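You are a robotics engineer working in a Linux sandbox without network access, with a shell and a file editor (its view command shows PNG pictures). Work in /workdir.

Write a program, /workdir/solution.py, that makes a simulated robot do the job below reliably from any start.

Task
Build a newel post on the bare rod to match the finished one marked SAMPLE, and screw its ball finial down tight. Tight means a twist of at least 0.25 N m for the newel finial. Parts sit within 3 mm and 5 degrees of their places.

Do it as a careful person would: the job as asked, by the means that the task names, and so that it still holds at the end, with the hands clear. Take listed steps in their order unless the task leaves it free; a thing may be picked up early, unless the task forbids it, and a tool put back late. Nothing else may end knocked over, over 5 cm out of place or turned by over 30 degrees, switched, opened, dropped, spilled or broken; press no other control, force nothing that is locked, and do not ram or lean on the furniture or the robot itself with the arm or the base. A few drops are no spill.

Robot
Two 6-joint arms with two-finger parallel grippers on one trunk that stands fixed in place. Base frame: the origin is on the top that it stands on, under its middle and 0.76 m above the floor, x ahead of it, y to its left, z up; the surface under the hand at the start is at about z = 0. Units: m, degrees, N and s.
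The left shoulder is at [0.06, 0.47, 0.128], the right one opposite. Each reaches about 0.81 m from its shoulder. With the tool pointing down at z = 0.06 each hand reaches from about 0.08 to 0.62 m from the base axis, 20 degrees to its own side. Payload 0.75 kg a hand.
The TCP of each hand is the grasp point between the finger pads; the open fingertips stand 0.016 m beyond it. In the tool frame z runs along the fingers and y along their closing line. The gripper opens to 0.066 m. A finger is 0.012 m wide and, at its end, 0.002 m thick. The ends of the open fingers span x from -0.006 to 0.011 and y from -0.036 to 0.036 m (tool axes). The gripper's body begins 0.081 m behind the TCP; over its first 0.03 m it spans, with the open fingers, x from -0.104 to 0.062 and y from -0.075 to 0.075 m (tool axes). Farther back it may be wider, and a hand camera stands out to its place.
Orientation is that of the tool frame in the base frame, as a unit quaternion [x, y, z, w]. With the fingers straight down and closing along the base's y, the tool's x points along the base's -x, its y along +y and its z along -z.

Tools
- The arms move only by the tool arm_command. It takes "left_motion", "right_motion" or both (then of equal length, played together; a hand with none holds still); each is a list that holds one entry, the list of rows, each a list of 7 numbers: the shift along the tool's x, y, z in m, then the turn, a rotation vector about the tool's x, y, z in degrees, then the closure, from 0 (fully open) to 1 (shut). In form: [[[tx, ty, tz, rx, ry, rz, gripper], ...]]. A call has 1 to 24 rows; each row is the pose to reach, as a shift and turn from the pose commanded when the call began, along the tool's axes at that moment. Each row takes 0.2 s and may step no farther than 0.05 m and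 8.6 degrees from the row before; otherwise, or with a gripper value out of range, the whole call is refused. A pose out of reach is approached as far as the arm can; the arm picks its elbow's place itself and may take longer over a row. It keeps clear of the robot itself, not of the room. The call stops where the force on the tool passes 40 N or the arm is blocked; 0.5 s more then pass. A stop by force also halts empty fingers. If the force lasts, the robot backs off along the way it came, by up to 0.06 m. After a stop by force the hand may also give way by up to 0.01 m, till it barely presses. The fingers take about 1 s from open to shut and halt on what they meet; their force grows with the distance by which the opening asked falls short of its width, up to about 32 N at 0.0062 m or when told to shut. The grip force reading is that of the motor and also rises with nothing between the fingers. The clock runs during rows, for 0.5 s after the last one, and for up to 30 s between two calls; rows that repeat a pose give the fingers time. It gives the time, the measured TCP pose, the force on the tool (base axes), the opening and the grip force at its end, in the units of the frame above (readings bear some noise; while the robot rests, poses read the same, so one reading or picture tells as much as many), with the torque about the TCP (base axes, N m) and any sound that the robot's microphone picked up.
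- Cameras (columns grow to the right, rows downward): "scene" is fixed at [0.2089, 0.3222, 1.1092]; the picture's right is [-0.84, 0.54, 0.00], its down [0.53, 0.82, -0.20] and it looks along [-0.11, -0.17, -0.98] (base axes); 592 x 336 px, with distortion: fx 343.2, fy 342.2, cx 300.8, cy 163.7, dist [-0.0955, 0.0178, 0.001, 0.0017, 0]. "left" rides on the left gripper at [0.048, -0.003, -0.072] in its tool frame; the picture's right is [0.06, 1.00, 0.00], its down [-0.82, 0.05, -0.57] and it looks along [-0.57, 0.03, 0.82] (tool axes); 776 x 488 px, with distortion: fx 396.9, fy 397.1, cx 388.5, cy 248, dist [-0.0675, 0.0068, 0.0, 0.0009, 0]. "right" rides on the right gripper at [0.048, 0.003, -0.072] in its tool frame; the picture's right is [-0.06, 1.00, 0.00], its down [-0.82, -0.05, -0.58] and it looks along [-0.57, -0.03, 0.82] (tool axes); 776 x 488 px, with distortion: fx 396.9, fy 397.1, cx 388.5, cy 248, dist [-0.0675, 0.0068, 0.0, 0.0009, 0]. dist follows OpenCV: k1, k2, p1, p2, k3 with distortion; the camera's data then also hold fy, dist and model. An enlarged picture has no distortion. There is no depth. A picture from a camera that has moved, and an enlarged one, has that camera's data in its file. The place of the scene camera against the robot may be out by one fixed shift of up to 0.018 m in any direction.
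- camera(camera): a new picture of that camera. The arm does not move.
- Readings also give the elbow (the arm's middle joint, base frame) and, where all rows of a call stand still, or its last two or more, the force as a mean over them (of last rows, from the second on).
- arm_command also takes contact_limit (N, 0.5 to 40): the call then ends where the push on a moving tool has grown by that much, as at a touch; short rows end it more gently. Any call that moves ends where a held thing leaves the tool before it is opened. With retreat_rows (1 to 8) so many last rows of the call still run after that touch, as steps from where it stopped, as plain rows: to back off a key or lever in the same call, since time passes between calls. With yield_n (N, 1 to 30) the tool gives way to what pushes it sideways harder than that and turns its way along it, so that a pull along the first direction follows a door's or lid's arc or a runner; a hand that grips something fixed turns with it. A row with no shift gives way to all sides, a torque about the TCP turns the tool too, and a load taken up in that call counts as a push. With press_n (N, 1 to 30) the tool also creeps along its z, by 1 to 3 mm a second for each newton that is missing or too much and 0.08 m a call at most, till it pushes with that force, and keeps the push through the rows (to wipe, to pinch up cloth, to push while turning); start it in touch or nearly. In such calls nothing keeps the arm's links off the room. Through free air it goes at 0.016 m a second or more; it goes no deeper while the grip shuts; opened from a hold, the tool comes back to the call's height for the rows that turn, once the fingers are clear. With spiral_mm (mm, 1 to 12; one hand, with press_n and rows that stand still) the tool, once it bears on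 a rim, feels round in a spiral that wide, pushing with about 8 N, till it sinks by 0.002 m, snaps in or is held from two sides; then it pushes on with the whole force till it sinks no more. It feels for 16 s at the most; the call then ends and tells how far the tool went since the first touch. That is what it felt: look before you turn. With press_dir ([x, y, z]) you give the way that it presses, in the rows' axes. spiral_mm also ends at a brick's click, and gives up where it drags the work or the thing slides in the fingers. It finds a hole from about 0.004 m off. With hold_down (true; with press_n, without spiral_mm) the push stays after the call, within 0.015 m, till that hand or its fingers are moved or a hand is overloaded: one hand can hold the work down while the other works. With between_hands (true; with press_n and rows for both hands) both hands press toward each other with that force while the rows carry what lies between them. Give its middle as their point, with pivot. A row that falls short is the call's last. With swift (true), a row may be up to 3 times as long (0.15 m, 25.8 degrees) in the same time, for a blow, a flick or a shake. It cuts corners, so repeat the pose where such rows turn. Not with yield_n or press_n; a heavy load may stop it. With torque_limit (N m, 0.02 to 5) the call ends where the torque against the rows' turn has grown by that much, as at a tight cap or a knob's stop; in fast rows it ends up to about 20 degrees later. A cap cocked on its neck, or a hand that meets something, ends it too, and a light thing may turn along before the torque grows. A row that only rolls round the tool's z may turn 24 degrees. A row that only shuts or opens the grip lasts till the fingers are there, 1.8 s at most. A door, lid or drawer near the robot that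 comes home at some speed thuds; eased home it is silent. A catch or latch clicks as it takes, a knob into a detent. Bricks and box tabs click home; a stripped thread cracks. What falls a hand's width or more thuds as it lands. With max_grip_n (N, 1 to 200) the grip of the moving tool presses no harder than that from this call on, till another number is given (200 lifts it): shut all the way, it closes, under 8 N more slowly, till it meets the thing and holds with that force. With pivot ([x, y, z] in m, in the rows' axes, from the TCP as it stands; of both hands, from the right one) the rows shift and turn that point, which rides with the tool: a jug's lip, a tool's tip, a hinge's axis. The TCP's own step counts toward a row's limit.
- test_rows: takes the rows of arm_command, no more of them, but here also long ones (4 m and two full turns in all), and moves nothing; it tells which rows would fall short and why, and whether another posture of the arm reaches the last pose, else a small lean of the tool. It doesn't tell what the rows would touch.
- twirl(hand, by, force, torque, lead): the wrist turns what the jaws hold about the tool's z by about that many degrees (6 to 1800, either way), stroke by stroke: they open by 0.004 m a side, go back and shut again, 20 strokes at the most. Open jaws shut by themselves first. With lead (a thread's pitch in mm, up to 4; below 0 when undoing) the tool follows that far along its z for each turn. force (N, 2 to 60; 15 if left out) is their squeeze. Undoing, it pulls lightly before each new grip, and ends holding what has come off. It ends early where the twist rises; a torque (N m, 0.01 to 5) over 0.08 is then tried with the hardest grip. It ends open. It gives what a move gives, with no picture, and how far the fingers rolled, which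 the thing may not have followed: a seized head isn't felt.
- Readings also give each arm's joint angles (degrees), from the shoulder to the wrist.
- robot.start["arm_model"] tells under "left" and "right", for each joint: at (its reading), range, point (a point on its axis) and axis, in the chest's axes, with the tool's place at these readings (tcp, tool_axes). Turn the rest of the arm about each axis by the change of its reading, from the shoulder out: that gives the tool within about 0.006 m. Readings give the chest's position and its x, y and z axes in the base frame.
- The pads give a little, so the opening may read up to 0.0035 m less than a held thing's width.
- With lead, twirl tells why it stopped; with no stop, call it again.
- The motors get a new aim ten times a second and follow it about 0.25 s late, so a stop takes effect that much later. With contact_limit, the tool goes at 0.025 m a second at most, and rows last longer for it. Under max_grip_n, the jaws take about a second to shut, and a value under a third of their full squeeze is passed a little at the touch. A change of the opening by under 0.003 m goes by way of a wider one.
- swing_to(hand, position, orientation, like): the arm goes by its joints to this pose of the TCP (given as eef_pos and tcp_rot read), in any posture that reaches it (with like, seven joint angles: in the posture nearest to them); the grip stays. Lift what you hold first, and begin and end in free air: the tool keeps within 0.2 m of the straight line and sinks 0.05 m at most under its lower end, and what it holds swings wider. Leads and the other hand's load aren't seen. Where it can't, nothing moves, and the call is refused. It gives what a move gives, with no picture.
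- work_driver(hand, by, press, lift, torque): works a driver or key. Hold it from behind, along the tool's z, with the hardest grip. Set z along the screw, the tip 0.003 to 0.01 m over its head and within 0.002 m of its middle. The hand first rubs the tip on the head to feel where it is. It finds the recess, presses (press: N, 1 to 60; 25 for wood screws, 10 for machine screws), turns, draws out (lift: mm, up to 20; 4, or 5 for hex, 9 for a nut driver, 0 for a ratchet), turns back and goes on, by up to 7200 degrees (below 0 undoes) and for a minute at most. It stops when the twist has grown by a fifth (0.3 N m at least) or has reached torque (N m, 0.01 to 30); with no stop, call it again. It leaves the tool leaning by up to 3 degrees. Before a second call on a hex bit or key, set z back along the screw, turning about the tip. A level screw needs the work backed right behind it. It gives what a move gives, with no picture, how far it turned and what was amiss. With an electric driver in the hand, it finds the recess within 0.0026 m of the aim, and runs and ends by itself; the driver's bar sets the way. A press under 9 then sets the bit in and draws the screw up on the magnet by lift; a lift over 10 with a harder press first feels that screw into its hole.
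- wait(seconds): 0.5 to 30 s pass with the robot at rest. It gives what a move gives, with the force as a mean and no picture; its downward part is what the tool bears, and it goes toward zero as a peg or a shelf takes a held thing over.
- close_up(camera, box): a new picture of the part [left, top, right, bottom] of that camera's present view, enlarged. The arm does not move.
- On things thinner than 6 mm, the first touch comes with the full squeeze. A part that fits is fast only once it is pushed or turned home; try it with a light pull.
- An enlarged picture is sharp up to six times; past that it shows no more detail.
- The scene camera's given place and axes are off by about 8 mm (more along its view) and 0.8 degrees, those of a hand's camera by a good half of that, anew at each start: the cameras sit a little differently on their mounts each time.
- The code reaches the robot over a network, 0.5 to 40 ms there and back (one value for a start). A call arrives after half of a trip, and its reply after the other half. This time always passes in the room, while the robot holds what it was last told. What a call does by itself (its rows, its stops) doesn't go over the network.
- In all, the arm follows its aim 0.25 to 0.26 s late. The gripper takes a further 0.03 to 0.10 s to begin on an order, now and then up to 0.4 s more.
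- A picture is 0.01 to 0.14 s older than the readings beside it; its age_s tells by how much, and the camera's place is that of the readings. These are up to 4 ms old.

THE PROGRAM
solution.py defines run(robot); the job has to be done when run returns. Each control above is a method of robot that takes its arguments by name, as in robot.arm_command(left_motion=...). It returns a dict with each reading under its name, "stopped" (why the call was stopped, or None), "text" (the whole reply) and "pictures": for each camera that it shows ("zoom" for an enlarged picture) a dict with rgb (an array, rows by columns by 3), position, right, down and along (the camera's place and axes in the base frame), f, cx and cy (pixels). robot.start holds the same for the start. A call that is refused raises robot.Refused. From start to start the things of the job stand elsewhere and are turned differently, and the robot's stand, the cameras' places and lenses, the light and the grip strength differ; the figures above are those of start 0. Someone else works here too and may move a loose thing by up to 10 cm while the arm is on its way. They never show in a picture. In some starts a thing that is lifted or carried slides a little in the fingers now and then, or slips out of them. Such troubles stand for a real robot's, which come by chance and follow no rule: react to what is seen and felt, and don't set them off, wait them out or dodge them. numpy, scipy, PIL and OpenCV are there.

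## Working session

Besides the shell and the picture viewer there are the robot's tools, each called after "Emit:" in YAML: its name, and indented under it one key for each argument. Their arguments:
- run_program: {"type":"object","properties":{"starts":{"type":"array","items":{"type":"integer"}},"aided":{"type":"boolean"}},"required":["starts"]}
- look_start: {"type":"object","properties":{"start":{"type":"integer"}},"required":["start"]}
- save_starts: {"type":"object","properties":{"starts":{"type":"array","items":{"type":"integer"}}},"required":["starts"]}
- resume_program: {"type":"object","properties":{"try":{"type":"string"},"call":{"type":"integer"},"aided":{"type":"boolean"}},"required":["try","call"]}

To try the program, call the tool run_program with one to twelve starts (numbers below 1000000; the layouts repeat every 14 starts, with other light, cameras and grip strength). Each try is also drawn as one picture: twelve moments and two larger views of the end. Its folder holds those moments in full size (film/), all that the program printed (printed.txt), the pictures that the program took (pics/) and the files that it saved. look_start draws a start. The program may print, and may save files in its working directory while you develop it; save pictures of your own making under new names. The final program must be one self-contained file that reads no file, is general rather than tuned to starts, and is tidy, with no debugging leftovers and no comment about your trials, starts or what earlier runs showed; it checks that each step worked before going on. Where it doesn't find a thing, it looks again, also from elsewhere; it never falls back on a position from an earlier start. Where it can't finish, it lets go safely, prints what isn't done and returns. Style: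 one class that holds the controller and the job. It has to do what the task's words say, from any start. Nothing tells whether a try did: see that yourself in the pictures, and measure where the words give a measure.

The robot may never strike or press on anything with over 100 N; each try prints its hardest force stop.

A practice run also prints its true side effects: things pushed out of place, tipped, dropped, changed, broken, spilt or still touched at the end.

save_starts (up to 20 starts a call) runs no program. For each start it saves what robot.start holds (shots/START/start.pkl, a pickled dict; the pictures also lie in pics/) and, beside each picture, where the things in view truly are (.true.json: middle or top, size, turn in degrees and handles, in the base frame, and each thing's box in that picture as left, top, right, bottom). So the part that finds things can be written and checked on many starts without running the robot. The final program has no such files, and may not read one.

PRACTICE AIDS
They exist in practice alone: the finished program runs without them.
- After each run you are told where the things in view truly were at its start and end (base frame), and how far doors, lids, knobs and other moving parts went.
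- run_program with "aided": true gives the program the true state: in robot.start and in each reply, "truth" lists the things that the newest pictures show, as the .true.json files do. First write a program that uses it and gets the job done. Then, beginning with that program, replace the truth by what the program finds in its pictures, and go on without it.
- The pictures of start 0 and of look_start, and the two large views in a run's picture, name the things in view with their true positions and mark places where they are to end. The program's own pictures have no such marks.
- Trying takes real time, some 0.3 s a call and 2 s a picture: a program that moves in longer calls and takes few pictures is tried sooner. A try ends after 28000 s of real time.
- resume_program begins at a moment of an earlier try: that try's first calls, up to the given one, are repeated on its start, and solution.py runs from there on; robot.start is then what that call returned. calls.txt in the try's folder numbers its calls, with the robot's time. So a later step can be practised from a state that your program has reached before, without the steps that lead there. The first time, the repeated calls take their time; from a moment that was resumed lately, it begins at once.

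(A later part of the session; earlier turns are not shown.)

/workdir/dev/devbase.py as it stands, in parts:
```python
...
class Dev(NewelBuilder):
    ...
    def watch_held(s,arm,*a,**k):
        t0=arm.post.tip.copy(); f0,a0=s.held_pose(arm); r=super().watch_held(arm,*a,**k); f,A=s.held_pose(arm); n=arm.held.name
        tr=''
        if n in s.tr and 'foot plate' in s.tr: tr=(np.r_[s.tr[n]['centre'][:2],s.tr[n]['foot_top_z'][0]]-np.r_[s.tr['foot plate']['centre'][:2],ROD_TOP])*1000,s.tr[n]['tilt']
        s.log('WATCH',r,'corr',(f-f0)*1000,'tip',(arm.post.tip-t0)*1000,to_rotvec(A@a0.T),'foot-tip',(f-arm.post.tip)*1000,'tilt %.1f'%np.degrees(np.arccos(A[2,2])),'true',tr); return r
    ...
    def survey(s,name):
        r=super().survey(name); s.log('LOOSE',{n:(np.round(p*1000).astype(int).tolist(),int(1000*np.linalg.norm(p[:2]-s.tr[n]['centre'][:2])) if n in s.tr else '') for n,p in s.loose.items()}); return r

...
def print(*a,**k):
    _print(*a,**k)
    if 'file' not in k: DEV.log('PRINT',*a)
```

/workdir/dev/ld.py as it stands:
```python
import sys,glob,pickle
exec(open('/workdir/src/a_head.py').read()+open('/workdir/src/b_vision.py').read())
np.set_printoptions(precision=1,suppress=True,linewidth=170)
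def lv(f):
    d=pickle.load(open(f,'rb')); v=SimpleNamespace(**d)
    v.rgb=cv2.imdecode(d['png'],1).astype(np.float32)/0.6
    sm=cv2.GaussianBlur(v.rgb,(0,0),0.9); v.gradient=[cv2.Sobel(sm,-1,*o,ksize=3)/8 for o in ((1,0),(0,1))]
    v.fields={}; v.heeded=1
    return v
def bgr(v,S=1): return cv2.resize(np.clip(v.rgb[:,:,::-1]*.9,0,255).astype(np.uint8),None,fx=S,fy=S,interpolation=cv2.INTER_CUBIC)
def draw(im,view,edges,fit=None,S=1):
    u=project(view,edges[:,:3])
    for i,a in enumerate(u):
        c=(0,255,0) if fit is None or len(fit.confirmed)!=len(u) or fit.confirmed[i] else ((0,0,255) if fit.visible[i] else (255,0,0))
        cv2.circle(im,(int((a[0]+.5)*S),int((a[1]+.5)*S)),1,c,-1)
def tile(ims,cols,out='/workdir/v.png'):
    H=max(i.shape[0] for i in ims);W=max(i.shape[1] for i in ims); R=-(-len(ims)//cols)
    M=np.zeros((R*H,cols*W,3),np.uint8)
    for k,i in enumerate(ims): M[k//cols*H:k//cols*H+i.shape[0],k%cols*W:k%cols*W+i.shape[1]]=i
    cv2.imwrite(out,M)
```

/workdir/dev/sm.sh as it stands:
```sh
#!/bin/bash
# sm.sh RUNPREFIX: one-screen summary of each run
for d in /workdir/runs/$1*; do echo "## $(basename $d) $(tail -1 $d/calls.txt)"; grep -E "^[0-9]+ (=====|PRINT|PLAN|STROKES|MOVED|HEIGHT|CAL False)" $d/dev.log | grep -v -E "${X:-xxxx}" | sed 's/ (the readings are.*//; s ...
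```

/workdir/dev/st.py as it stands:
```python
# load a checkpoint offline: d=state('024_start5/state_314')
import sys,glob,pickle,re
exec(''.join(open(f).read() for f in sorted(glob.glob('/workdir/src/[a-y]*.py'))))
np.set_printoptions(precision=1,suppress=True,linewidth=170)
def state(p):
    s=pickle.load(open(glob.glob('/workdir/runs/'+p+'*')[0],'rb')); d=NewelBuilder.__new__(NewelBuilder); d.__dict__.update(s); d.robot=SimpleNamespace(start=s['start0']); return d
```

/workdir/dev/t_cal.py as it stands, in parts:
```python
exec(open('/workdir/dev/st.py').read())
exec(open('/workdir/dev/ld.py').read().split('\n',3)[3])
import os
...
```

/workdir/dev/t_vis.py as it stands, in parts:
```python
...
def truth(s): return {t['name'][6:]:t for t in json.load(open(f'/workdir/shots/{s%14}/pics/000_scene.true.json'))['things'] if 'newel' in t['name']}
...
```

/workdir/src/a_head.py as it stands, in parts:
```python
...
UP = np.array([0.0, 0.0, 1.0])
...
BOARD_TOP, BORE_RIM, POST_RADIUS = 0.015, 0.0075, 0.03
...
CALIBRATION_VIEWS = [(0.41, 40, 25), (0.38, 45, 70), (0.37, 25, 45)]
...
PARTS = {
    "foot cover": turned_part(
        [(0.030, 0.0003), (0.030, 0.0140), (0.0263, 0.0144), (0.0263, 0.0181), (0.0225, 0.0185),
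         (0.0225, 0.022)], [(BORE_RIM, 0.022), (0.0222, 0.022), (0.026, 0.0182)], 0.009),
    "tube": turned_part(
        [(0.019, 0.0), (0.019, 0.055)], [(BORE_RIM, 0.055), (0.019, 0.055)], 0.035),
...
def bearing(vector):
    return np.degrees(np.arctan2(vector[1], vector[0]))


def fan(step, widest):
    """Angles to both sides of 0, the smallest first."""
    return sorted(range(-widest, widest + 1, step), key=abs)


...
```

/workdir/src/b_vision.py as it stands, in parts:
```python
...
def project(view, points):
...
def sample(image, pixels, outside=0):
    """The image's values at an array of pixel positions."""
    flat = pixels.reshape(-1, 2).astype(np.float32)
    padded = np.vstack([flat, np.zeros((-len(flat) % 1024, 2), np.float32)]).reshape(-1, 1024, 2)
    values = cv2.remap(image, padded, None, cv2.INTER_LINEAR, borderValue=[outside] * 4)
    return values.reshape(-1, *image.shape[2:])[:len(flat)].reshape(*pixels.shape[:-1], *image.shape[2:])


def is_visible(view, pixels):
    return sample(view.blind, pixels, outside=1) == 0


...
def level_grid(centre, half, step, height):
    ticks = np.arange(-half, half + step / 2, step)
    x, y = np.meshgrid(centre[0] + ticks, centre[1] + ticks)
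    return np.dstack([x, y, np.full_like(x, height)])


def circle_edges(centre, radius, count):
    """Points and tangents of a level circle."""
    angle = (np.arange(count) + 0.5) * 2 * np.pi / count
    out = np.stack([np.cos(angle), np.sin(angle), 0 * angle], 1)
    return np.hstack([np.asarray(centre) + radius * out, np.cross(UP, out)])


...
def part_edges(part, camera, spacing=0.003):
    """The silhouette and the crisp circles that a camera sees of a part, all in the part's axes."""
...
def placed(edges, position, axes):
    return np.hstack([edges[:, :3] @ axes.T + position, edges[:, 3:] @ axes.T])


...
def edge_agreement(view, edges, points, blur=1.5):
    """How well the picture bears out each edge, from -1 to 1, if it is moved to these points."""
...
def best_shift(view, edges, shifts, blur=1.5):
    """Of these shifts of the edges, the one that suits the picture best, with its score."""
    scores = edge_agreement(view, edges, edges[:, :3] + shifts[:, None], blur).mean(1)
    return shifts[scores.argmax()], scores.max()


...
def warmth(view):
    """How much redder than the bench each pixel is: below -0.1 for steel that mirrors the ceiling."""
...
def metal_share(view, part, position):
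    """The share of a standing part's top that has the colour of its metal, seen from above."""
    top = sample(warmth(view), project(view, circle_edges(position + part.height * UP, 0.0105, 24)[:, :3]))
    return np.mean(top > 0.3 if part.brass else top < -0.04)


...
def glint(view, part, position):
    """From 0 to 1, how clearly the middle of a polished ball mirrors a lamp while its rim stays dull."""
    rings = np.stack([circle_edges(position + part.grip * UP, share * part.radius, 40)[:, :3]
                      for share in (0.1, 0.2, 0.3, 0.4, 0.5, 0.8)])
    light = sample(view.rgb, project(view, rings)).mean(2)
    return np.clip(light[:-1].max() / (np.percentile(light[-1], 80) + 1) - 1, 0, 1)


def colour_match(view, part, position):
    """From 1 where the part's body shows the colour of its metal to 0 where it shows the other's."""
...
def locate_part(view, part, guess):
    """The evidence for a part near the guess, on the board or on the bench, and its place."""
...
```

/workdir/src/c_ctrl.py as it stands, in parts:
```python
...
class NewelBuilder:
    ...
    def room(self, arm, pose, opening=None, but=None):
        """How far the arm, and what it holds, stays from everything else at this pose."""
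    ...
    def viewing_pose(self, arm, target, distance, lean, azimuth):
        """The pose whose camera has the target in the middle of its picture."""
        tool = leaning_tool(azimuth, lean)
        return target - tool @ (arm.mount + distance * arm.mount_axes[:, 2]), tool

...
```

View /workdir/v.png

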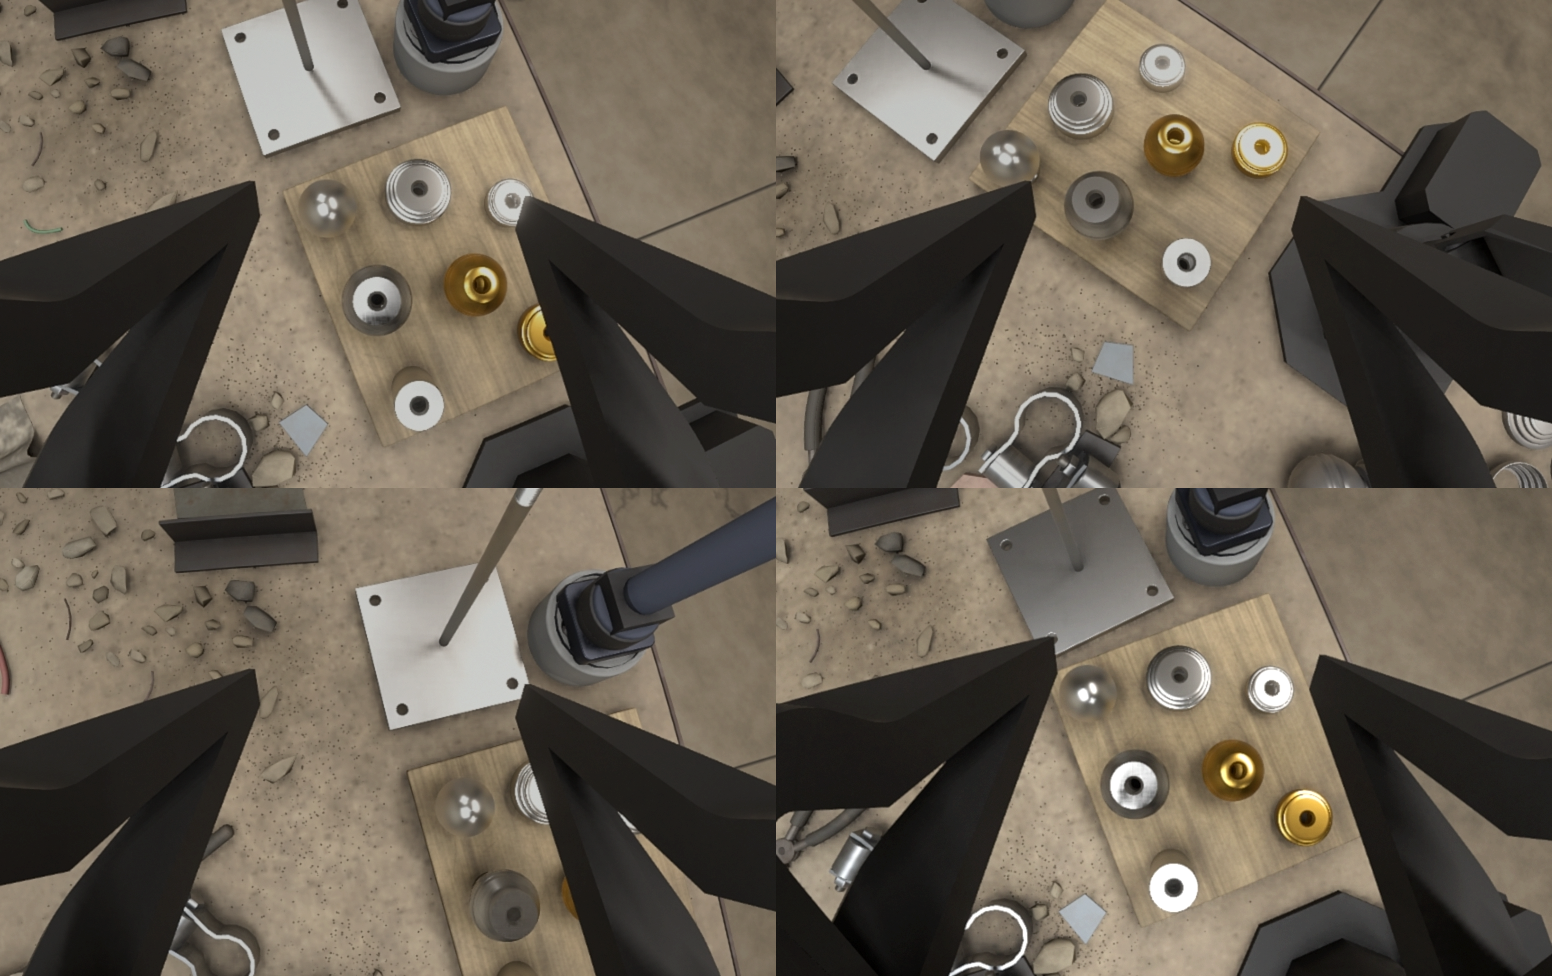

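```bash
cd /workdir && ls runs/*/view_*survey*.pkl | wc -l; cat > dev/t_ev.py <<'EOF'
exec(open('/workdir/dev/ld.py').read())
import os,collections
rows=collections.defaultdict(list)
for f in sorted(glob.glob('/workdir/runs/02[4-7]*/view_*survey.pkl')):
    v=lv(f)
    for n,part in PARTS.items():
        if n in v.stack or n not in v.truth: continue
        t=v.truth[n]
        if t['tilt']>3 or t['foot_top_z'][0]>.02: continue
        p=np.r_[t['centre'][:2],BOARD_TOP]
        rim=circle_edges(p+part.grip*UP,part.radius,12)[:,:3]
        if not is_visible(v,project(v,rim)).all() or np.linalg.norm((p-v.position)[:2])>.25: continue
        sh=level_grid([0,0],.014,.001,0).reshape(-1,3)
        p=p+best_shift(v,placed(part_edges(part,v.position-p),p,np.eye(3)),sh,1.0)[0]
        edges=placed(part_edges(part,v.position-p,.002),p,np.eye(3))
        ag=edge_agreement(v,edges,edges[:,:3],1.0)
        tint=sample(warmth(v),project(v,level_grid(p,.01,.002,p[2]+part.height))).mean()
        rows[n].append((ag.mean(),.002*(ag-.2).sum(),glint(v,part,p),colour_match(v,part,p),metal_share(v,part,p),tint,locate_part(v,part,p)[0]))
np.set_printoptions(precision=3)
for n,r in rows.items():
    r=np.array(r); print(n,len(r),'agree length glint colour share tint ev')
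    for q in (0,5,20,50,95,100): print('  ',q,np.percentile(r,q,axis=0))
EOF
time python3 dev/t_ev.py
```

```text
421
foot cover 73 agree length glint colour share tint ev
   0 [ 0.285  0.049  0.     1.     1.    -0.201  0.063]
   5 [ 0.312  0.065  0.     1.     1.    -0.158  0.083]
   20 [ 0.34   0.081  0.     1.     1.    -0.144  0.107]
   50 [ 0.372  0.099  0.     1.     1.    -0.135  0.125]
   95 [ 0.45   0.145  0.21   1.     1.    -0.118  0.171]
   100 [ 0.486  0.165  0.382  1.     1.    -0.099  0.186]
tube 100 agree length glint colour share tint ev
   0 [ 0.437  0.064  0.     1.     1.    -0.31   0.08 ]
   5 [ 0.46   0.07   0.     1.     1.    -0.255  0.084]
   20 [ 0.482  0.086  0.     1.     1.    -0.237  0.099]
   50 [ 0.52   0.1    0.     1.     1.    -0.225  0.114]
   95 [ 0.682  0.144  0.02   1.     1.    -0.19   0.16 ]
   100 [ 0.707  0.149  0.037  1.     1.    -0.162  0.169]
urn 184 agree length glint colour share tint ev
   0 [ 0.382  0.068  0.     1.     0.917 -0.303  0.068]
   5 [ 0.432  0.094  0.     1.     1.    -0.244  0.1  ]
   20 [ 0.562  0.129  0.178  1.     1.    -0.222  0.137]
   50 [ 0.614  0.148  0.881  1.     1.    -0.184  0.155]
   95 [ 0.68   0.172  1.     1.     1.    -0.125  0.179]
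   100 [ 0.727  0.189  1.     1.     1.    -0.098  0.189]
bead 183 agree length glint colour share tint ev
   0 [0.512 0.117 0.983 1.    0.375 0.387 0.096]
   5 [0.53  0.122 1.    1.    0.417 0.436 0.112]
   20 [0.545 0.129 1.    1.    0.5   0.495 0.131]
   50 [0.567 0.136 1.    1.    0.583 0.582 0.138]
   95 [0.602 0.147 1.    1.    0.708 0.724 0.152]
   100 [0.637 0.159 1.    1.    0.792 0.766 0.159]
finial 255 agree length glint colour share tint ev
   0 [ 0.246  0.007  0.53   1.     0.542 -0.189  0.037]
   5 [ 0.278  0.013  0.633  1.     0.696 -0.167  0.053]
   20 [ 0.339  0.027  0.741  1.     0.792 -0.156  0.063]
   50 [ 0.43   0.045  0.938  1.     0.875 -0.146  0.081]
   95 [ 0.53   0.067  1.     1.     1.    -0.124  0.109]
   100 [ 0.549  0.074  1.     1.     1.    -0.103  0.118]
collar 48 agree length glint colour share tint ev
   0 [0.317 0.043 0.    0.41  0.    0.017 0.   ]
   5 [0.332 0.048 0.    0.526 0.    0.054 0.   ]
   20 [0.412 0.078 0.    0.837 0.    0.069 0.   ]
   50 [0.429 0.084 0.    1.    0.792 0.648 0.087]
   95 [0.471 0.1   0.064 1.    1.    0.855 0.113]
   100 [0.501 0.111 0.113 1.    1.    0.886 0.115]
neck ring 189 agree length glint colour share tint ev
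   0 [ 0.308  0.035  0.     1.     1.    -0.289  0.037]
   5 [ 0.362  0.053  0.     1.     1.    -0.27   0.057]
   20 [ 0.386  0.061  0.     1.     1.    -0.229  0.069]
   50 [ 0.412  0.069  0.     1.     1.    -0.204  0.076]
   95 [ 0.477  0.09   0.009  1.     1.    -0.16   0.092]
   100 [ 0.5    0.098  0.117  1.     1.    -0.116  0.102]
real	1m8.134s
user	1m4.112s
sys	0m0.968s
```

```bash
cd /workdir && W=170 X="PLAN|HEIGHT" dev/sm.sh 027_start4;  W=170 X="PLAN|HEIGHT" dev/sm.sh 027_start8; grep -B6 -A6 "slipped out" runs/027_start8/dev.log runs/027_start4/dev.log -h | cut -c1-200; tail -2 runs/027_start8/dev.log | cut -c1-600
```

```text
## 027_start4 576 867.9 s camera

26 ===== foot cover; 45 PRINT Setback: the left arm was stopped: stopped in row 6 (left hand): the force on the tool passed its limit at 46 N; 64 PRINT Setback: the hand met something on its way down to the foot cover.; 85 MOVED finial [0.175, 0.136, 0.045] -> [0.182, 0.141, 0.045] tilt 0 yaw -81.0; 
120 ===== tube; 146 PRINT Setback: the tube slipped out of the fingers.; 
199 ===== collar; 227 PRINT The collar isn't to be seen on the bench.; 
290 ===== urn; 
338 ===== bead; 
380 ===== neck ring; 
422 ===== finial; 
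463 ===== tighten; 468 STROKES right 0 320 90 (190, -10); 573 PRINT The post is built, and its finial is screwed down with 0.43 N m.; 576 PRINT; 
0.32 0.25 0.23 0.36 0.36 0.39 0.46 0.51 
## 027_start8 363 684.9 s camera

25 ===== foot cover; 40 MOVED foot cover [0.077, 0.119, 0.026] -> [0.05, 0.105, 0.026] tilt 0 yaw -88.0; 41 PRINT Setback: the foot cover isn't where it was.; 
96 ===== tube; 
146 ===== collar; 174 PRINT The collar isn't to be seen on the bench.; 206 MOVED neck ring [0.001, 0.157, 0.023] -> [0.0, 0.146, 0.023] tilt 0 yaw -88.0; 206 PRINT Setback: the collar slipped out of the fingers.; 207 MOVED collar [-0.076, 0.198, 0.009] -> [-0.075, 0.197, 0.008] tilt 0 yaw -75.0; 236 PRINT The collar isn't to be seen on the bench.; 274 PRINT The collar isn't to be seen on the bench.; 312 PRINT The collar isn't to be seen on the bench.; 350 PRINT The collar isn't to be seen on the bench.; 360 PRINT Giving up: the collar couldn't be put on the rod. Not done: collar, urn, bead, neck ring, finial.; 363 PRINT; 

201 fit_standing [ 20.2 278.1  15.4] 0.87 col 1.0
202 pick>settle l t 351.5 p [ 14.  274.8  30.7] az 20 lean 40.3 F [-1.6, -6.0, -5.6] Mz -0.13 w 65.9 0.0  
203 pick>set_jaws l t 353.2 p [ 13.2 275.7  30.8] az 20 lean 40.1 F [-3.1, -7.3, -0.1] Mz -0.05 w 49.2 28.6 {'max_grip_n': 200} 
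205 pick>rise l t 355.9 p [ 12.5 275.8 196.1] az 20 lean 39.8 F [-0.5, -0.2, -8.3] Mz -0.02 w 49.2 29.3  
206 MOVED neck ring [0.001, 0.157, 0.023] -> [0.0, 0.146, 0.023] tilt 0 yaw -88.0
206 bring_over_rod>travel l t 360.0 p [ 44.4 211.7 232.9] az 84 lean 12.2 F [0.3, -3.6, 4.0] Mz 0.03 w 0.0 8.9  heard: thud | stopped in row 17 (left hand): the held thing left the tool; the commanded
206 PRINT Setback: the collar slipped out of the fingers.
207 MOVED collar [-0.076, 0.198, 0.009] -> [-0.075, 0.197, 0.008] tilt 0 yaw -75.0
207 free_hand>set_jaws l t 362.6 p [ 44.1 213.  232.2] az 84 lean 12.6 F [-1.1, -3.3, 3.7] Mz 0.06 w 66.5 0.1 {'max_grip_n': 200} 
208 free_hand>rise l t 363.5 p [ 43.9 215.2 269.9] az 83 lean 12.8 F [1.2, 7.6, -7.3] Mz 0.0 w 66.5 0.0  
209 survey>survey>travel l t 368.5 p [119.4 188.7 299.7] az -118 lean 40.2 F [5.9, -7.3, 7.2] Mz -0.16 w 66.5 0.1  
211 survey>survey>travel l t 372.4 p [147.6 165.  294.3] az -159 lean 40.0 F [-8.2, 7.1, -7.7] Mz 0.19 w 66.5 0.0  
213 survey>survey>travel l t 376.3 p [157.5 300.3 298.3] az -102 lean 40.6 F [5.8, -2.0, 7.1] Mz -0.18 w 66.5 0.1  
--
140 fit_standing [146.1 304.7  10.7] 0.73 col 1.0
141 pick>settle l t 247.0 p [147.7 310.   50.4] az -131 lean 44.3 F [-1.9, -0.7, 3.6] Mz 0.21 w 54.0 0.1  stops so far: 1, the hardest at 46 N
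142 pick>settle l t 247.8 p [153.7 310.3  51.9] az -130 lean 43.9 F [-9.3, 1.4, 1.7] Mz -0.09 w 54.0 0.0  stops so far: 1, the hardest at 46 N
143 pick>settle l t 248.5 p [151.2 311.8  50.2] az -130 lean 44.1 F [3.2, -1.7, 4.1] Mz -0.04 w 54.0 0.1  stops so far: 1, the hardest at 46 N
144 pick>set_jaws l t 250.2 p [150.9 311.9  50.2] az -130 lean 44.2 F [4.4, 0.0, 0.4] Mz 0.01 w 37.5 19.6 {'max_grip_n': 200} stops so far: 1, the hardest at 46 N
146 pick>rise l t 252.7 p [149.6 313.9 192.2] az -129 lean 44.2 F [1.9, -1.0, -8.7] Mz 0.16 w 0.0 16.2  stops so far: 1, the hardest at 46 N
146 PRINT Setback: the tube slipped out of the fingers.
147 free_hand>set_jaws l t 254.8 p [149.2 313.6 194.6] az -129 lean 44.2 F [2.2, -2.2, -7.1] Mz 0.18 w 66.0 0.1 {'max_grip_n': 200} stops so far: 1, the hardest at 46 N
148 free_hand>rise l t 256.2 p [147.7 318.1 271.3] az -128 lean 44.2 F [1.8, -2.8, -7.8] Mz 0.23 w 66.0 0.1  stops so far: 1, the hardest at 46 N
149 survey>survey>travel l t 258.8 p [164.1 240.1 303.3] az -105 lean 41.1 F [-0.2, 3.0, -6.4] Mz -0.22 w 66.0 0.1  stops so far: 1, the hardest at 46 N
151 survey>survey>travel l t 263.1 p [142.5 159.4 290.6] az -159 lean 39.8 F [-6.5, 9.1, -7.8] Mz 0.25 w 66.0 0.0  stops so far: 1, the hardest at 46 N
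153 survey>survey>travel l t 266.6 p [160.1 297.  296.5] az -102 lean 40.5 F [6.7, -2.6, 7.1] Mz -0.22 w 66.0 0.0  stops so far: 1, the hardest at 46 N
154 LOOSE {'urn': ([160, 221, 15], 6), 'bead': ([77, 231, 15], 6), 'neck ring': ([21, 167, 15], 6), 'finial': ([317, 279, 15], 190), 'tube': ([153, 299, 15], 6)}
363 TRUTH ('foot cover', [0.133, -0.031, 0.021], 0, -25.0) ('tube', [0.133, -0.03, 0.06], 0, -102.0) ('collar', [-0.075, 0.197, 0.008], 0, -75.0) ('urn', [0.146, 0.195, 0.045], 0, -89.0) ('bead', [0.063, 0.213, 0.038], 0, -89.0) ('neck ring', [0.0, 0.146, 0.023], 0, -88.0) ('finial', [0.157, 0.11, 0.045], 0, -89.0) ('foot plate', [0.133, -0.03, 0.118], 0, -94.0)
363 PRINT real 1696
```

```bash
cd /workdir && cut -c1-170 runs/027_start7/dev.log | head -24; cut -c1-170 runs/027_start14/dev.log | sed -n 1,40p
```

```text
1 find_posts>rise l t 1.4 p [288.5 392.7 362.9] az 180 lean -0.4 F [-7.6, 2.2, -11.9] Mz -0.01 w 65.8 0.1  
2 find_posts>rise r t 3.6 p [ 392.5 -470.4  366.6] az 180 lean -0.9 F [-12.4, 1.4, -14.2] Mz 0.0 w 66.0 0.1  
3 find_posts>travel l t 8.3 p [128.7 165.6 398.2] az -114 lean 34.9 F [5.2, -7.4, 9.4] Mz -0.06 w 65.8 0.0  
4 find_label None
4 find_plates [(array([140. , -21.7,  -7.6]), np.float64(0.99))]
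5 find_posts>travel r t 14.9 p [ 131.8 -164.2  394. ] az 114 lean 34.2 F [6.4, 8.1, 11.3] Mz 0.11 w 66.0 0.1  
6 find_label [ 0.1 -0.3  0. ]
6 find_plates [(array([ 115.4, -336.5,    8.8]), np.float64(0.92)), (array([157.1, -46.7,  -6.7]), np.float64(0.99))]
7 calibrate>park>travel r t 21.6 p [ 361.2 -469.1  359.4] az -180 lean 0.1 F [-11.7, 0.4, -13.2] Mz 0.0 w 66.0 0.0  
8 calibrate>travel l t 23.7 p [173.4 -24.  315. ] az -104 lean 39.0 F [-4.4, 14.4, -8.9] Mz -0.13 w 65.8 0.1  
9 fit_post [133.3 -23.9  -1.3] tip [153.  -25.4 234.8] yaw 85.3 1.00 rod 1.00 plate 1.00
10 MOVED foot plate [0.156, -0.025, 0.118] -> [0.102, -0.044, 0.118] tilt 0 yaw -99.0
10 calibrate>travel l t 27.7 p [183.  -10.8 290.2] az -152 lean 44.9 F [-6.1, 8.8, -4.8] Mz 0.13 w 65.8 0.0  
11 fit_post [ 87.3 -40.3   5.3] tip [102.8 -48.1 241.6] yaw 85.1 0.95 rod 0.99 plate 0.92
12 calibrate>park>travel l t 33.6 p [357.8 466.6 364.2] az 180 lean -0.5 F [12.6, -0.6, 11.6] Mz 0.01 w 65.8 0.2  
12 PRINT Giving up: the right hand has no room to look from. Not done: foot cover, tube, collar, urn, bead, neck ring, finial.
13 park>travel l t 34.8 p [361.  471.2 358.5] az 180 lean 0.1 F [-2.3, -0.9, 0.4] Mz -0.01 w 65.8 0.1  
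14 park>travel r t 35.9 p [ 359.4 -471.1  361. ] az 180 lean -0.1 F [12.1, -0.1, 10.2] Mz 0.05 w 66.0 0.0  
15 TRUTH ('foot cover', [0.098, 0.123, 0.026], 0, -89.0) ('tube', [0.164, 0.285, 0.043], 0, -89.0) ('collar', [0.034, 0.282, 0.023], 0, -89.0) ('urn', [0.166, 0.2, 0.045]
15 PRINT real 44
1 find_posts>rise l t 1.4 p [263.1 392.1 363.7] az 180 lean -0.5 F [-6.5, 1.2, -11.3] Mz 0.03 w 66.2 0.1  
2 find_posts>rise r t 3.6 p [ 392.6 -469.5  367.1] az -180 lean -0.9 F [-10.8, -0.4, -10.9] Mz 0.06 w 66.1 0.0  
3 find_posts>travel l t 8.2 p [132.6 161.5 394.4] az -114 lean 34.6 F [-1.9, 6.0, -7.2] Mz -0.15 w 66.2 0.0  
4 find_label None
4 find_plates [(array([120.6, -26.7,  15.7]), np.float64(0.98))]
5 find_posts>travel r t 14.7 p [ 129.6 -162.8  392.3] az 114 lean 34.2 F [5.7, 7.3, 9.8] Mz 0.1 w 66.1 0.1  
6 find_label [ 0.1 -0.4  0. ]
6 find_plates [(array([165.9, -51.6,  -8.8]), np.float64(0.99)), (array([ 150. , -360.2,   13.6]), np.float64(0.92))]
7 calibrate>park>travel r t 21.4 p [ 360.7 -470.5  361.1] az 180 lean 0.1 F [-10.1, 0.5, -11.0] Mz 0.02 w 66.1 0.0  
8 calibrate>travel l t 23.6 p [181.7 -31.1 322.2] az -104 lean 39.5 F [-4.8, 14.4, -7.7] Mz -0.17 w 66.2 0.1  
9 fit_post [136.8 -20.1  11.9] tip [146.6 -16.8 248.7] yaw -0.6 0.98 rod 0.92 plate 1.00
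10 calibrate>travel l t 27.5 p [185.4  -8.3 290.5] az -151 lean 44.9 F [-10.7, 16.4, -9.8] Mz 0.26 w 66.2 0.1  
11 fit_post [136.4 -30.2  19.4] tip [148.5 -18.3 255.8] yaw -0.9 0.99 rod 0.99 plate 0.99
12 calibrate>park>travel l t 33.2 p [357.1 468.3 364.8] az 180 lean -1.0 F [10.3, -1.2, 8.1] Mz 0.02 w 66.2 0.0  
13 calibrate>travel r t 38.6 p [144.5   9.5 275. ] az 127 lean 22.9 F [-4.4, -14.4, -7.1] Mz 0.11 w 66.1 0.0  
14 calibrate>travel r t 39.3 p [118.1  20.5 270.6] az 125 lean 23.9 F [-2.8, -14.1, -6.9] Mz 0.1 w 66.1 0.1  
15 fit_post [164.1 -40.6   4.7] tip [150.5 -27.7 241. ] yaw 2.2 0.99 rod 1.00 plate 0.99
16 calibrate>travel r t 42.8 p [175.2 -64.4 325.2] az 102 lean 40.3 F [5.2, 10.7, 7.5] Mz 0.11 w 66.1 0.0  
17 fit_post [158.9 -46.6  -4.6] tip [148.5 -32.8 231.7] yaw 2.6 0.97 rod 0.96 plate 0.97
18 calibrate>travel r t 46.7 p [206.6 -63.9 291.4] az 146 lean 44.9 F [-8.7, -10.4, -6.4] Mz -0.2 w 66.1 0.1  
19 fit_post [158.6 -51.4  -7. ] tip [149.8 -36.2 229.4] yaw 3.2 0.97 rod 0.95 plate 1.00
20 calibrate>park>travel r t 52.1 p [ 357.3 -468.7  364.1] az -180 lean -0.4 F [2.1, 0.4, -5.6] Mz 0.02 w 66.1 0.1  
20 PRINT Giving up: the left hand has no room to look from. Not done: foot cover, tube, collar, urn, bead, neck ring, finial.
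21 park>travel l t 53.3 p [361.2 470.7 357.8] az -180 lean 0.2 F [-8.7, 0.8, -9.4] Mz -0.09 w 66.2 0.0  
22 park>travel r t 54.4 p [ 360.4 -472.2  358.8] az 180 lean -0.0 F [-2.9, -0.8, 0.7] Mz 0.08 w 66.1 0.1  
23 TRUTH ('foot cover', [0.087, 0.12, 0.026], 0, -90.0) ('tube', [0.156, 0.28, 0.043], 0, -90.0) ('collar', [0.026, 0.279, 0.023], 0, -90.0) ('urn', [0.157, 0.195, 0.045]
23 PRINT real 79
```

```bash
cd /workdir && cat > dev/t_view.py <<'EOF'
exec(open('/workdir/dev/st.py').read())
d=state('027_start14/state_*end'); d.loose={}; d.sample=np.array([.13,-.32,0])
for arm in d.arms:
  for V in CALIBRATION_VIEWS:
    print(arm.hand,V)
    for x in (.07,.1,.14,.18,.22,.26):
        out=[]
        for y in (-.13,-.08,-.03,.02,.07):
            d.rod=np.array([x,y,0]); dist,lean,tw=V
            az=bearing(d.rod-arm.shoulder)-arm.side*tw
            r=next(((m,int(f*100),c) for m in (0,10,20) for f in (0,.02,.04,.08) for c in fan(15,90) if d.room(arm,d.viewing_pose(arm,d.rod,dist+f,lean+m,az+c))>.025),None)
            out.append('%-14s'%(r,))
        print('  ',x,*out)
EOF
python3 dev/t_view.py
```

```text
left (0.41, 40, 25)
   0.07 (10, 0, 0)     (0, 0, -15)    (0, 0, -30)    (0, 0, 0)      (0, 0, 0)     
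   0.1 (0, 0, 0)      (0, 0, 0)      (0, 0, 0)      (0, 0, 0)      (0, 0, 0)     
   0.14 (0, 0, 0)      (0, 0, 0)      (0, 0, 0)      (0, 0, 0)      (0, 0, 0)     
   0.18 (0, 0, 0)      (0, 0, 0)      (0, 0, 0)      (0, 0, 0)      (0, 0, 0)     
   0.22 (0, 0, 15)     (0, 0, 0)      (0, 0, 0)      (0, 0, 0)      (0, 0, 0)     
   0.26 (0, 0, 15)     (0, 0, 0)      (0, 0, 0)      (0, 0, 0)      (0, 0, 0)     
left (0.38, 45, 70)
   0.07 (0, 0, 30)     (0, 0, 15)     (0, 0, 0)      (0, 0, 0)      (0, 0, 0)     
   0.1 (0, 0, 30)     (0, 0, 15)     (0, 0, 0)      (0, 0, 0)      (0, 0, 0)     
   0.14 (0, 0, 30)     (0, 0, 15)     (0, 0, 0)      (0, 0, 0)      (0, 0, 0)     
   0.18 (0, 0, 30)     (0, 0, 15)     (0, 0, 0)      (0, 0, 0)      (0, 0, 0)     
   0.22 (0, 0, 30)     (0, 0, 15)     (0, 0, 0)      (0, 0, 0)      (0, 0, 0)     
   0.26 (0, 0, 30)     (0, 0, 15)     (0, 0, 15)     (0, 0, 0)      (0, 0, 0)     
left (0.37, 25, 45)
   0.07 (20, 0, 0)     (20, 0, 0)     (20, 0, 0)     (10, 0, -30)   (10, 0, 0)    
   0.1 (10, 0, 30)    (10, 0, 0)     (10, 0, 0)     (0, 8, 90)     (0, 0, 75)    
   0.14 (10, 0, 30)    (10, 0, 0)     (0, 0, 0)      (0, 0, 0)      (0, 0, 0)     
   0.18 (10, 0, 60)    (10, 0, 0)     (0, 0, 15)     (0, 0, 0)      (0, 0, 0)     
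   0.22 (20, 0, 0)     (10, 0, 15)    (0, 0, 60)     (0, 0, 0)      (0, 0, 0)     
   0.26 (20, 0, 15)    (10, 0, 15)    (10, 0, 0)     (0, 0, 0)      (0, 0, 0)     
right (0.41, 40, 25)
   0.07 (0, 0, 0)      (0, 0, 0)      (0, 0, 0)      (0, 0, 30)     (0, 2, 15)    
   0.1 (0, 0, 0)      (0, 0, 0)      (0, 0, 0)      (0, 0, 0)      (0, 0, 0)     
   0.14 (0, 0, 0)      (0, 0, 0)      (0, 0, 0)      (0, 0, 0)      (0, 0, 0)     
   0.18 (0, 0, 0)      (0, 0, 0)      (0, 0, 0)      (0, 0, 0)      (0, 0, 0)     
   0.22 (0, 0, 0)      (0, 0, 0)      (0, 0, 0)      (0, 0, 0)      (0, 0, 0)     
   0.26 (0, 0, 0)      (0, 0, 0)      (0, 0, 0)      (0, 0, 0)      (0, 0, 0)     
right (0.38, 45, 70)
   0.07 (0, 0, 0)      (0, 0, 0)      (0, 0, 0)      (0, 0, 0)      (0, 0, -15)   
   0.1 (0, 0, 0)      (0, 0, 0)      (0, 0, 0)      (0, 0, 0)      (0, 0, -15)   
   0.14 (0, 0, 0)      (0, 0, 0)      (0, 0, 0)      (0, 0, 0)      (0, 0, -15)   
   0.18 (0, 0, 0)      (0, 0, 0)      (0, 0, 0)      (0, 0, 0)      (0, 0, -15)   
   0.22 (0, 0, 0)      (0, 0, 0)      (0, 0, 0)      (0, 0, 0)      (0, 0, -15)   
   0.26 (0, 0, 0)      (0, 0, 0)      (0, 0, 0)      (0, 0, -15)    (0, 0, -30)   
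right (0.37, 25, 45)
   0.07 (0, 0, 0)      (10, 0, 0)     (10, 0, 15)    (20, 0, 0)     (20, 0, 0)    
   0.1 (0, 0, 0)      (0, 0, -15)    (10, 0, 0)     (10, 0, 0)     (10, 0, 0)    
   0.14 (0, 0, 0)      (0, 0, 0)      (0, 0, 0)      (0, 0, 0)      (10, 0, 0)    
   0.18 (0, 0, 0)      (0, 0, 0)      (0, 0, 0)      (0, 0, -15)    (10, 0, -15)  
   0.22 (0, 0, 0)      (0, 0, 0)      (0, 0, 0)      (0, 0, -60)    (10, 0, -15)  
   0.26 (0, 0, 0)      (0, 0, 0)      (0, 0, 0)      (10, 0, 0)     (10, 0, -30)  
```

```bash
cd /workdir && W=150 X="HEIGHT" dev/sm.sh 027_start11; grep -B5 -A3 -E "^180 PRINT|can't reach" runs/027_start11/dev.log | cut -c1-210; grep -B7 -A3 "no clear way" runs/027_start12/dev.log | cut -c1-200
```

```text
## 027_start11 609 898.6 s camera

26 ===== foot cover; 33 PLAN foot cover rod az -135 grip 150 40 room 15.4; 46 PRINT Setback: the hand met something on its way down to the foot cover.; 54 PLAN foot cover rod az -134 grip 135 35 room 21.8; 67 PRINT Setback: the hand met something on its way down to the foot cover.; 71 PLAN foot cover rod az -134 grip -160 15 room 16.9; 
120 ===== tube; 122 PLAN tube rod az -134 grip -120 44 room 24.5; 
164 ===== collar; 166 PLAN collar rod az -134 grip 20 40 room 14.5; 176 MOVED bead [0.083, 0.207, 0.038] -> [0.014, 0.21, 0.038] tilt 0 yaw -90.0; 180 MOVED bead [0.015, 0.209, 0.038] -> [0.016, 0.209, 0.039] tilt 5 yaw -91.0; 180 PRINT Setback: the left arm was stopped: stopped in row 5 (left hand): the force on the tool passed its limit at 40 N; 182 MOVED bead [0.016, 0.209, 0.039] -> [0.015, 0.209, 0.038] tilt 0 yaw -91.0; 211 PRINT The collar isn't to be seen on the bench.; 227 PLAN collar rod az -134 grip -140 5 room 15.4; 245 PRINT Setback: the left arm can't reach [ 0.2 -0.   0.3].; 253 PLAN collar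 rod az -135 grip 70 25 room 13.0; 289 PRINT Setback: the collar stuck on the rod.; 
295 ===== urn; 297 PLAN urn rod az -134 grip -100 44 room 19.8; 
338 ===== bead; 340 PLAN bead rod az -134 grip 120 40 room 15.9; 414 PRINT Setback: the bead didn't go onto the rod.; 422 PLAN bead rod az -134 grip 105 35 room 21.0; 
463 ===== neck ring; 465 PLAN neck ring rod az -134 grip -130 40 room 22.3; 
506 ===== finial; 508 PLAN finial rod az -134 grip -40 44 room 19.7; 521 PRINT Setback: the hand met something on its way down to the finial.; 525 PLAN finial rod az -134 grip -60 44 room 18.8; 538 PRINT Setback: the left arm was stopped: stopped in row 5 (left hand): the force on the tool passed its limit at 43 N; 542 PLAN finial rod az -134 grip -75 44 room 18.8; 553 PRINT Setback: the hand met something on its way down to the finial.; 557 PLAN finial rod az -135 grip -95 44 room 20.2; 570 PRINT Setback: the left arm was stopped: stopped in row 7 (left hand): the force on the tool passed its limit at 43 N; 574 PLAN finial rod az -134 grip -115 44 room 18.6; 587 PRINT Setback: the hand met something on its way down to the finial.; 591 PLAN finial rod az -134 grip -130 44 room 18.3; 604 PRINT Setback: the hand met something on its way down to the finial.; 606 PRINT Giving up: the finial couldn't be put on the rod. Not done: finial.; 609 PRINT; 

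177 fit_standing [ 43.4 274.1  12.9] 0.76 col 1.0
178 pick l t 298.0 p [ 38.4 270.   54.6] az 22 lean 40.1 F [-0.3, 2.5, 27.5] Mz 0.08 w 65.5 0.1  
179 fit_standing [ 43.6 274.1  12.7] 0.85 col 1.0
180 MOVED bead [0.015, 0.209, 0.038] -> [0.016, 0.209, 0.039] tilt 5 yaw -91.0
180 pick l t 299.7 p [ 39.3 268.7  53.4] az 23 lean 40.2 F [-1.7, -0.3, 2.8] Mz -0.01 w 66.1 0.0  stops so far: 1, the hardest at 40 N | stopped in row 5 (left hand): the force on the tool passed its limit at 4
180 PRINT Setback: the left arm was stopped: stopped in row 5 (left hand): the force on the tool passed its limit at 40 N (the readings are from after the stop); the commanded pose is now the measured one.
181 free_hand>set_jaws l t 301.1 p [ 39.3 268.8  53.4] az 23 lean 40.2 F [-0.9, -1.1, 2.3] Mz 0.02 w 66.1 0.1 {'max_grip_n': 200} stops so far: 1, the hardest at 40 N
182 MOVED bead [0.016, 0.209, 0.039] -> [0.015, 0.209, 0.038] tilt 0 yaw -91.0
182 free_hand>rise l t 303.8 p [ 36.4 268.1 271.1] az 22 lean 38.8 F [-1.3, -0.6, -7.6] Mz -0.13 w 66.2 0.0  stops so far: 1, the hardest at 40 N
--
240 pick l t 418.6 p [ 48.2 278.   32.1] az -140 lean 5.1 F [0.5, -1.5, 7.2] Mz -0.03 w 66.2 0.1  stops so far: 1, the hardest at 40 N
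241 fit_standing [ 46.9 274.8  14.9] 0.72 col 1.0
242 pick>settle l t 419.8 p [ 48.7 277.3  32.4] az -140 lean 5.1 F [-1.6, 10.0, -2.2] Mz 0.11 w 66.2 0.1  stops so far: 1, the hardest at 40 N
243 pick>set_jaws l t 421.5 p [ 49.4 276.3  32.8] az -140 lean 5.0 F [-2.1, 6.1, 0.9] Mz -0.03 w 49.6 33.0 {'max_grip_n': 200} stops so far: 1, the hardest at 40 N
245 pick>rise l t 424.2 p [ 50.7 276.6 195.1] az -139 lean 5.2 F [-0.1, -1.5, -7.8] Mz -0.04 w 49.6 33.1  stops so far: 1, the hardest at 40 N
245 PRINT Setback: the left arm can't reach [ 0.2 -0.   0.3].
246 free_hand>rise l t 424.9 p [ 50.9 276.6 196.1] az -139 lean 5.2 F [0.9, -1.3, -8.9] Mz 0.01 w 49.6 33.5  stops so far: 1, the hardest at 40 N
247 free_hand>travel l t 426.1 p [ 49.9 275.7 189.8] az -140 lean 4.7 F [0.3, -1.1, 6.0] Mz -0.03 w 49.6 33.5  stops so far: 1, the hardest at 40 N
248 free_hand l t 428.6 p [ 48.4 278.1  52.1] az -141 lean 5.1 F [-0.4, -1.0, 6.7] Mz -0.09 w 49.6 33.7  stops so far: 1, the hardest at 40 N
152 pick l t 264.0 p [ 88.3 289.6  73.4] az -140 lean 15.2 F [-1.9, 0.3, 7.2] Mz -0.11 w 54.0 0.1  stops so far: 1, the hardest at 43 N
153 fit_standing [ 85.2 286.8  12.4] 0.80 col 1.0
154 pick l t 266.0 p [ 88.5 289.9  55.7] az -140 lean 15.1 F [-1.0, -0.4, 6.9] Mz -0.13 w 54.0 0.2  stops so far: 1, the hardest at 43 N
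155 fit_standing [ 85.4 286.5  13.2] 0.69 col 1.0
156 pick>settle l t 267.2 p [ 89.  289.2  56.6] az -140 lean 15.1 F [-2.7, 4.1, -2.5] Mz 0.03 w 54.0 0.0  stops so far: 1, the hardest at 43 N
157 pick>set_jaws l t 268.7 p [ 89.3 289.   56.8] az -140 lean 14.9 F [-1.4, 6.3, 0.4] Mz 0.08 w 36.7 24.0 {'max_grip_n': 200} stops so far: 1, the hardest at 43 N
159 pick>rise l t 271.0 p [ 89.5 289.9 194.8] az -139 lean 14.9 F [-0.3, -3.5, -8.7] Mz 0.0 w 36.7 23.8  stops so far: 1, the hardest at 43 N
159 PRINT Setback: the left arm has no clear way to [ 0.1 -0.   0.3].
160 free_hand>rise l t 271.9 p [ 90.3 289.5 215.1] az -139 lean 14.6 F [-4.7, 4.7, -8.1] Mz 0.1 w 36.7 23.7  stops so far: 1, the hardest at 43 N
161 free_hand>travel l t 273.1 p [ 89.6 288.5 216.6] az -140 lean 14.8 F [-3.0, 5.2, -7.5] Mz 0.14 w 36.7 23.7  stops so far: 1, the hardest at 43 N
162 free_hand l t 275.6 p [ 89.4 288.9  75.9] az -140 lean 14.9 F [0.8, 0.6, 5.1] Mz -0.07 w 36.7 24.0  stops so far: 1, the hardest at 43 N
```

```bash
cd /workdir && awk '$1>=340 && $1<=380' runs/027_start11/dev.log | grep -v -E "pick" | sed 's/stops so far.*//' | cut -c1-200
```

```text
340 LOOSE {'neck ring': ([30, 156, 15], 11), 'finial': ([329, 286, 15], 241), 'bead': ([24, 213, 15], 9)}
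340 PLAN bead rod az -134 grip 120 40 room 15.9
341 watch_post>travel r t 548.5 p [ 304.5 -181.6  220. ] az -44 lean -34.0 F [11.0, 7.0, 2.6] Mz 0.05 w 65.8 0.1  
342 fit_post [151.7 -26.6  -1.4] tip [152.8 -29.  235.5] yaw 0.6 0.87 rod 0.72 plate 0.96
343 fit_tip [-0.1  0.1  0. ] 0.63
344 sight_tip>travel l t 552.6 p [173.   -7.3 274.7] az -134 lean 39.7 F [-7.3, 14.5, -8.4] Mz 0.12 w 65.8 0.1  
345 fit_post [152.4 -28.1   0.4] tip [153.  -28.3 237.4] yaw 0.8 0.97 rod 0.90 plate 1.00
348 fit_standing [ 25.2 210.   14.7] 0.97 col 1.0
350 fit_standing [ 25.4 210.4  14.4] 0.97 col 1.0
352 fit_standing [ 25.3 210.1  14.5] 0.97 col 1.0
354 fit_standing [ 25.4 210.6  14.8] 0.80 col 1.0
359 bring_over_rod>travel l t 572.6 p [158.4 -25.2 302.3] az -134 lean 40.5 F [-8.1, 15.0, -9.5] Mz -0.19 w 50.8 33.2  
360 fit_post [153.6 -27.1  -1.4] tip [149.8 -24.3 235.5] yaw 0.5 0.80 rod 0.72 plate 0.97
361 bring_over_rod l t 574.0 p [159.3 -26.  284. ] az -135 lean 39.9 F [9.6, -18.3, 6.8] Mz -0.18 w 50.8 32.7  
362 fit_crown [ 0.2 -0.1 -0. ] 0.76
363 fit_tip [0.3 0.7 1.8] 0.68
363 fit_from_side [ 0.6 -1.  -0.4] [ 0.1 -0.6 -0. ] 0.74 col 1.0
363 WATCH True corr [0.3 0.3 0. ] tip [0.5 0.5 0.4] [ 0.4 -0.4 -0. ] foot-tip [ 1.7 -1.9 18.5] tilt 1.0 true (array([ 2., -2., 18.]), 1)
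364 thread l t 575.7 p [159.3 -23.1 275.7] az -134 lean 40.3 F [9.6, -18.2, 5.8] Mz -0.15 w 50.8 33.0  
365 fit_crown [ 0.2 -0.1  0.1] 0.75
366 fit_tip [-0.2  0.1 -0. ] 0.69
366 fit_from_side [ 1.  -0.9 -0.7] [-0.1 -0.2 -0. ] 0.75 col 1.0
366 WATCH True corr [0. 0. 0.] tip [-0.  -0.   0.7] [ 0. -0. -0.] foot-tip [1.6 0.8 9.6] tilt 0.7 true (array([2., 1., 9.]), 1)
367 thread>settle l t 577.2 p [158.  -22.9 269.4] az -134 lean 40.4 F [10.7, -17.1, 6.8] Mz -0.14 w 50.8 33.1  
368 thread>settle l t 577.9 p [157.4 -23.6 272.8] az -135 lean 40.7 F [0.9, 0.6, -7.0] Mz -0.1 w 50.8 33.1  
369 thread l t 580.4 p [156.6 -22.8 259. ] az -134 lean 40.9 F [8.5, -13.7, 5.9] Mz -0.18 w 50.8 33.2  
370 fit_crown [ 0.2 -0.1  0. ] 0.74
371 fit_from_side [ 1.2 -1.4  0.5] [-0.4 -0.2 -0. ] 0.72 col 1.0
371 WATCH True corr [-0.1 -0.1  0. ] tip [ 0.   0.  -0.5] [-0.1  0.1 -0. ] foot-tip [-0.7  0.3 -6.5] tilt 1.2 true (array([-1.,  1., -7.]), 1)
372 thread l t 582.6 p [155.4 -22.3 283.6] az -134 lean 40.9 F [-6.5, 13.7, -10.2] Mz 0.15 w 50.8 32.7  
373 thread l t 583.5 p [157.9 -23.8 280.7] az -135 lean 40.5 F [-9.2, 15.1, -10.1] Mz 0.2 w 50.8 32.8  
374 fit_crown [ 0.2 -0.1  0.1] 0.76
375 fit_tip [-0.3  0.1  0.1] 0.65
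375 fit_from_side [ 1.5 -1.   0. ] [-0.  -0.2  0. ] 0.73 col 1.0
375 WATCH True corr [0.1 0.1 0. ] tip [-0.2 -0.2 -0. ] [ 0.1 -0.1  0. ] foot-tip [ 0.7 -0.1 15.2] tilt 0.4 true (array([ 1.,  0., 15.]), 0)
376 thread>settle l t 585.4 p [157.9 -25.  270.8] az -134 lean 40.9 F [1.5, -3.1, 6.3] Mz -0.17 w 50.8 33.3  
377 thread>settle l t 586.1 p [158.6 -25.  271.9] az -135 lean 40.8 F [-7.6, 16.4, -9.9] Mz 0.16 w 50.8 32.7  
378 thread l t 588.6 p [158.5 -23.8 259.1] az -134 lean 41.1 F [5.9, -10.0, 5.4] Mz -0.22 w 50.8 32.4  
379 fit_crown [ 0.2 -0.1  0.2] 0.72
380 fit_from_side [ 1.  -1.7 -0.6] [-0.3 -0.2  0. ] 0.73 col 1.0
380 WATCH True corr [-0.1 -0.1  0. ] tip [0.3 0.3 0.6] [-0.1  0.1 -0. ] foot-tip [ 0.9 -0.7 -7. ] tilt 0.7 true (array([ 1.,  0., -8.]), 1)
```

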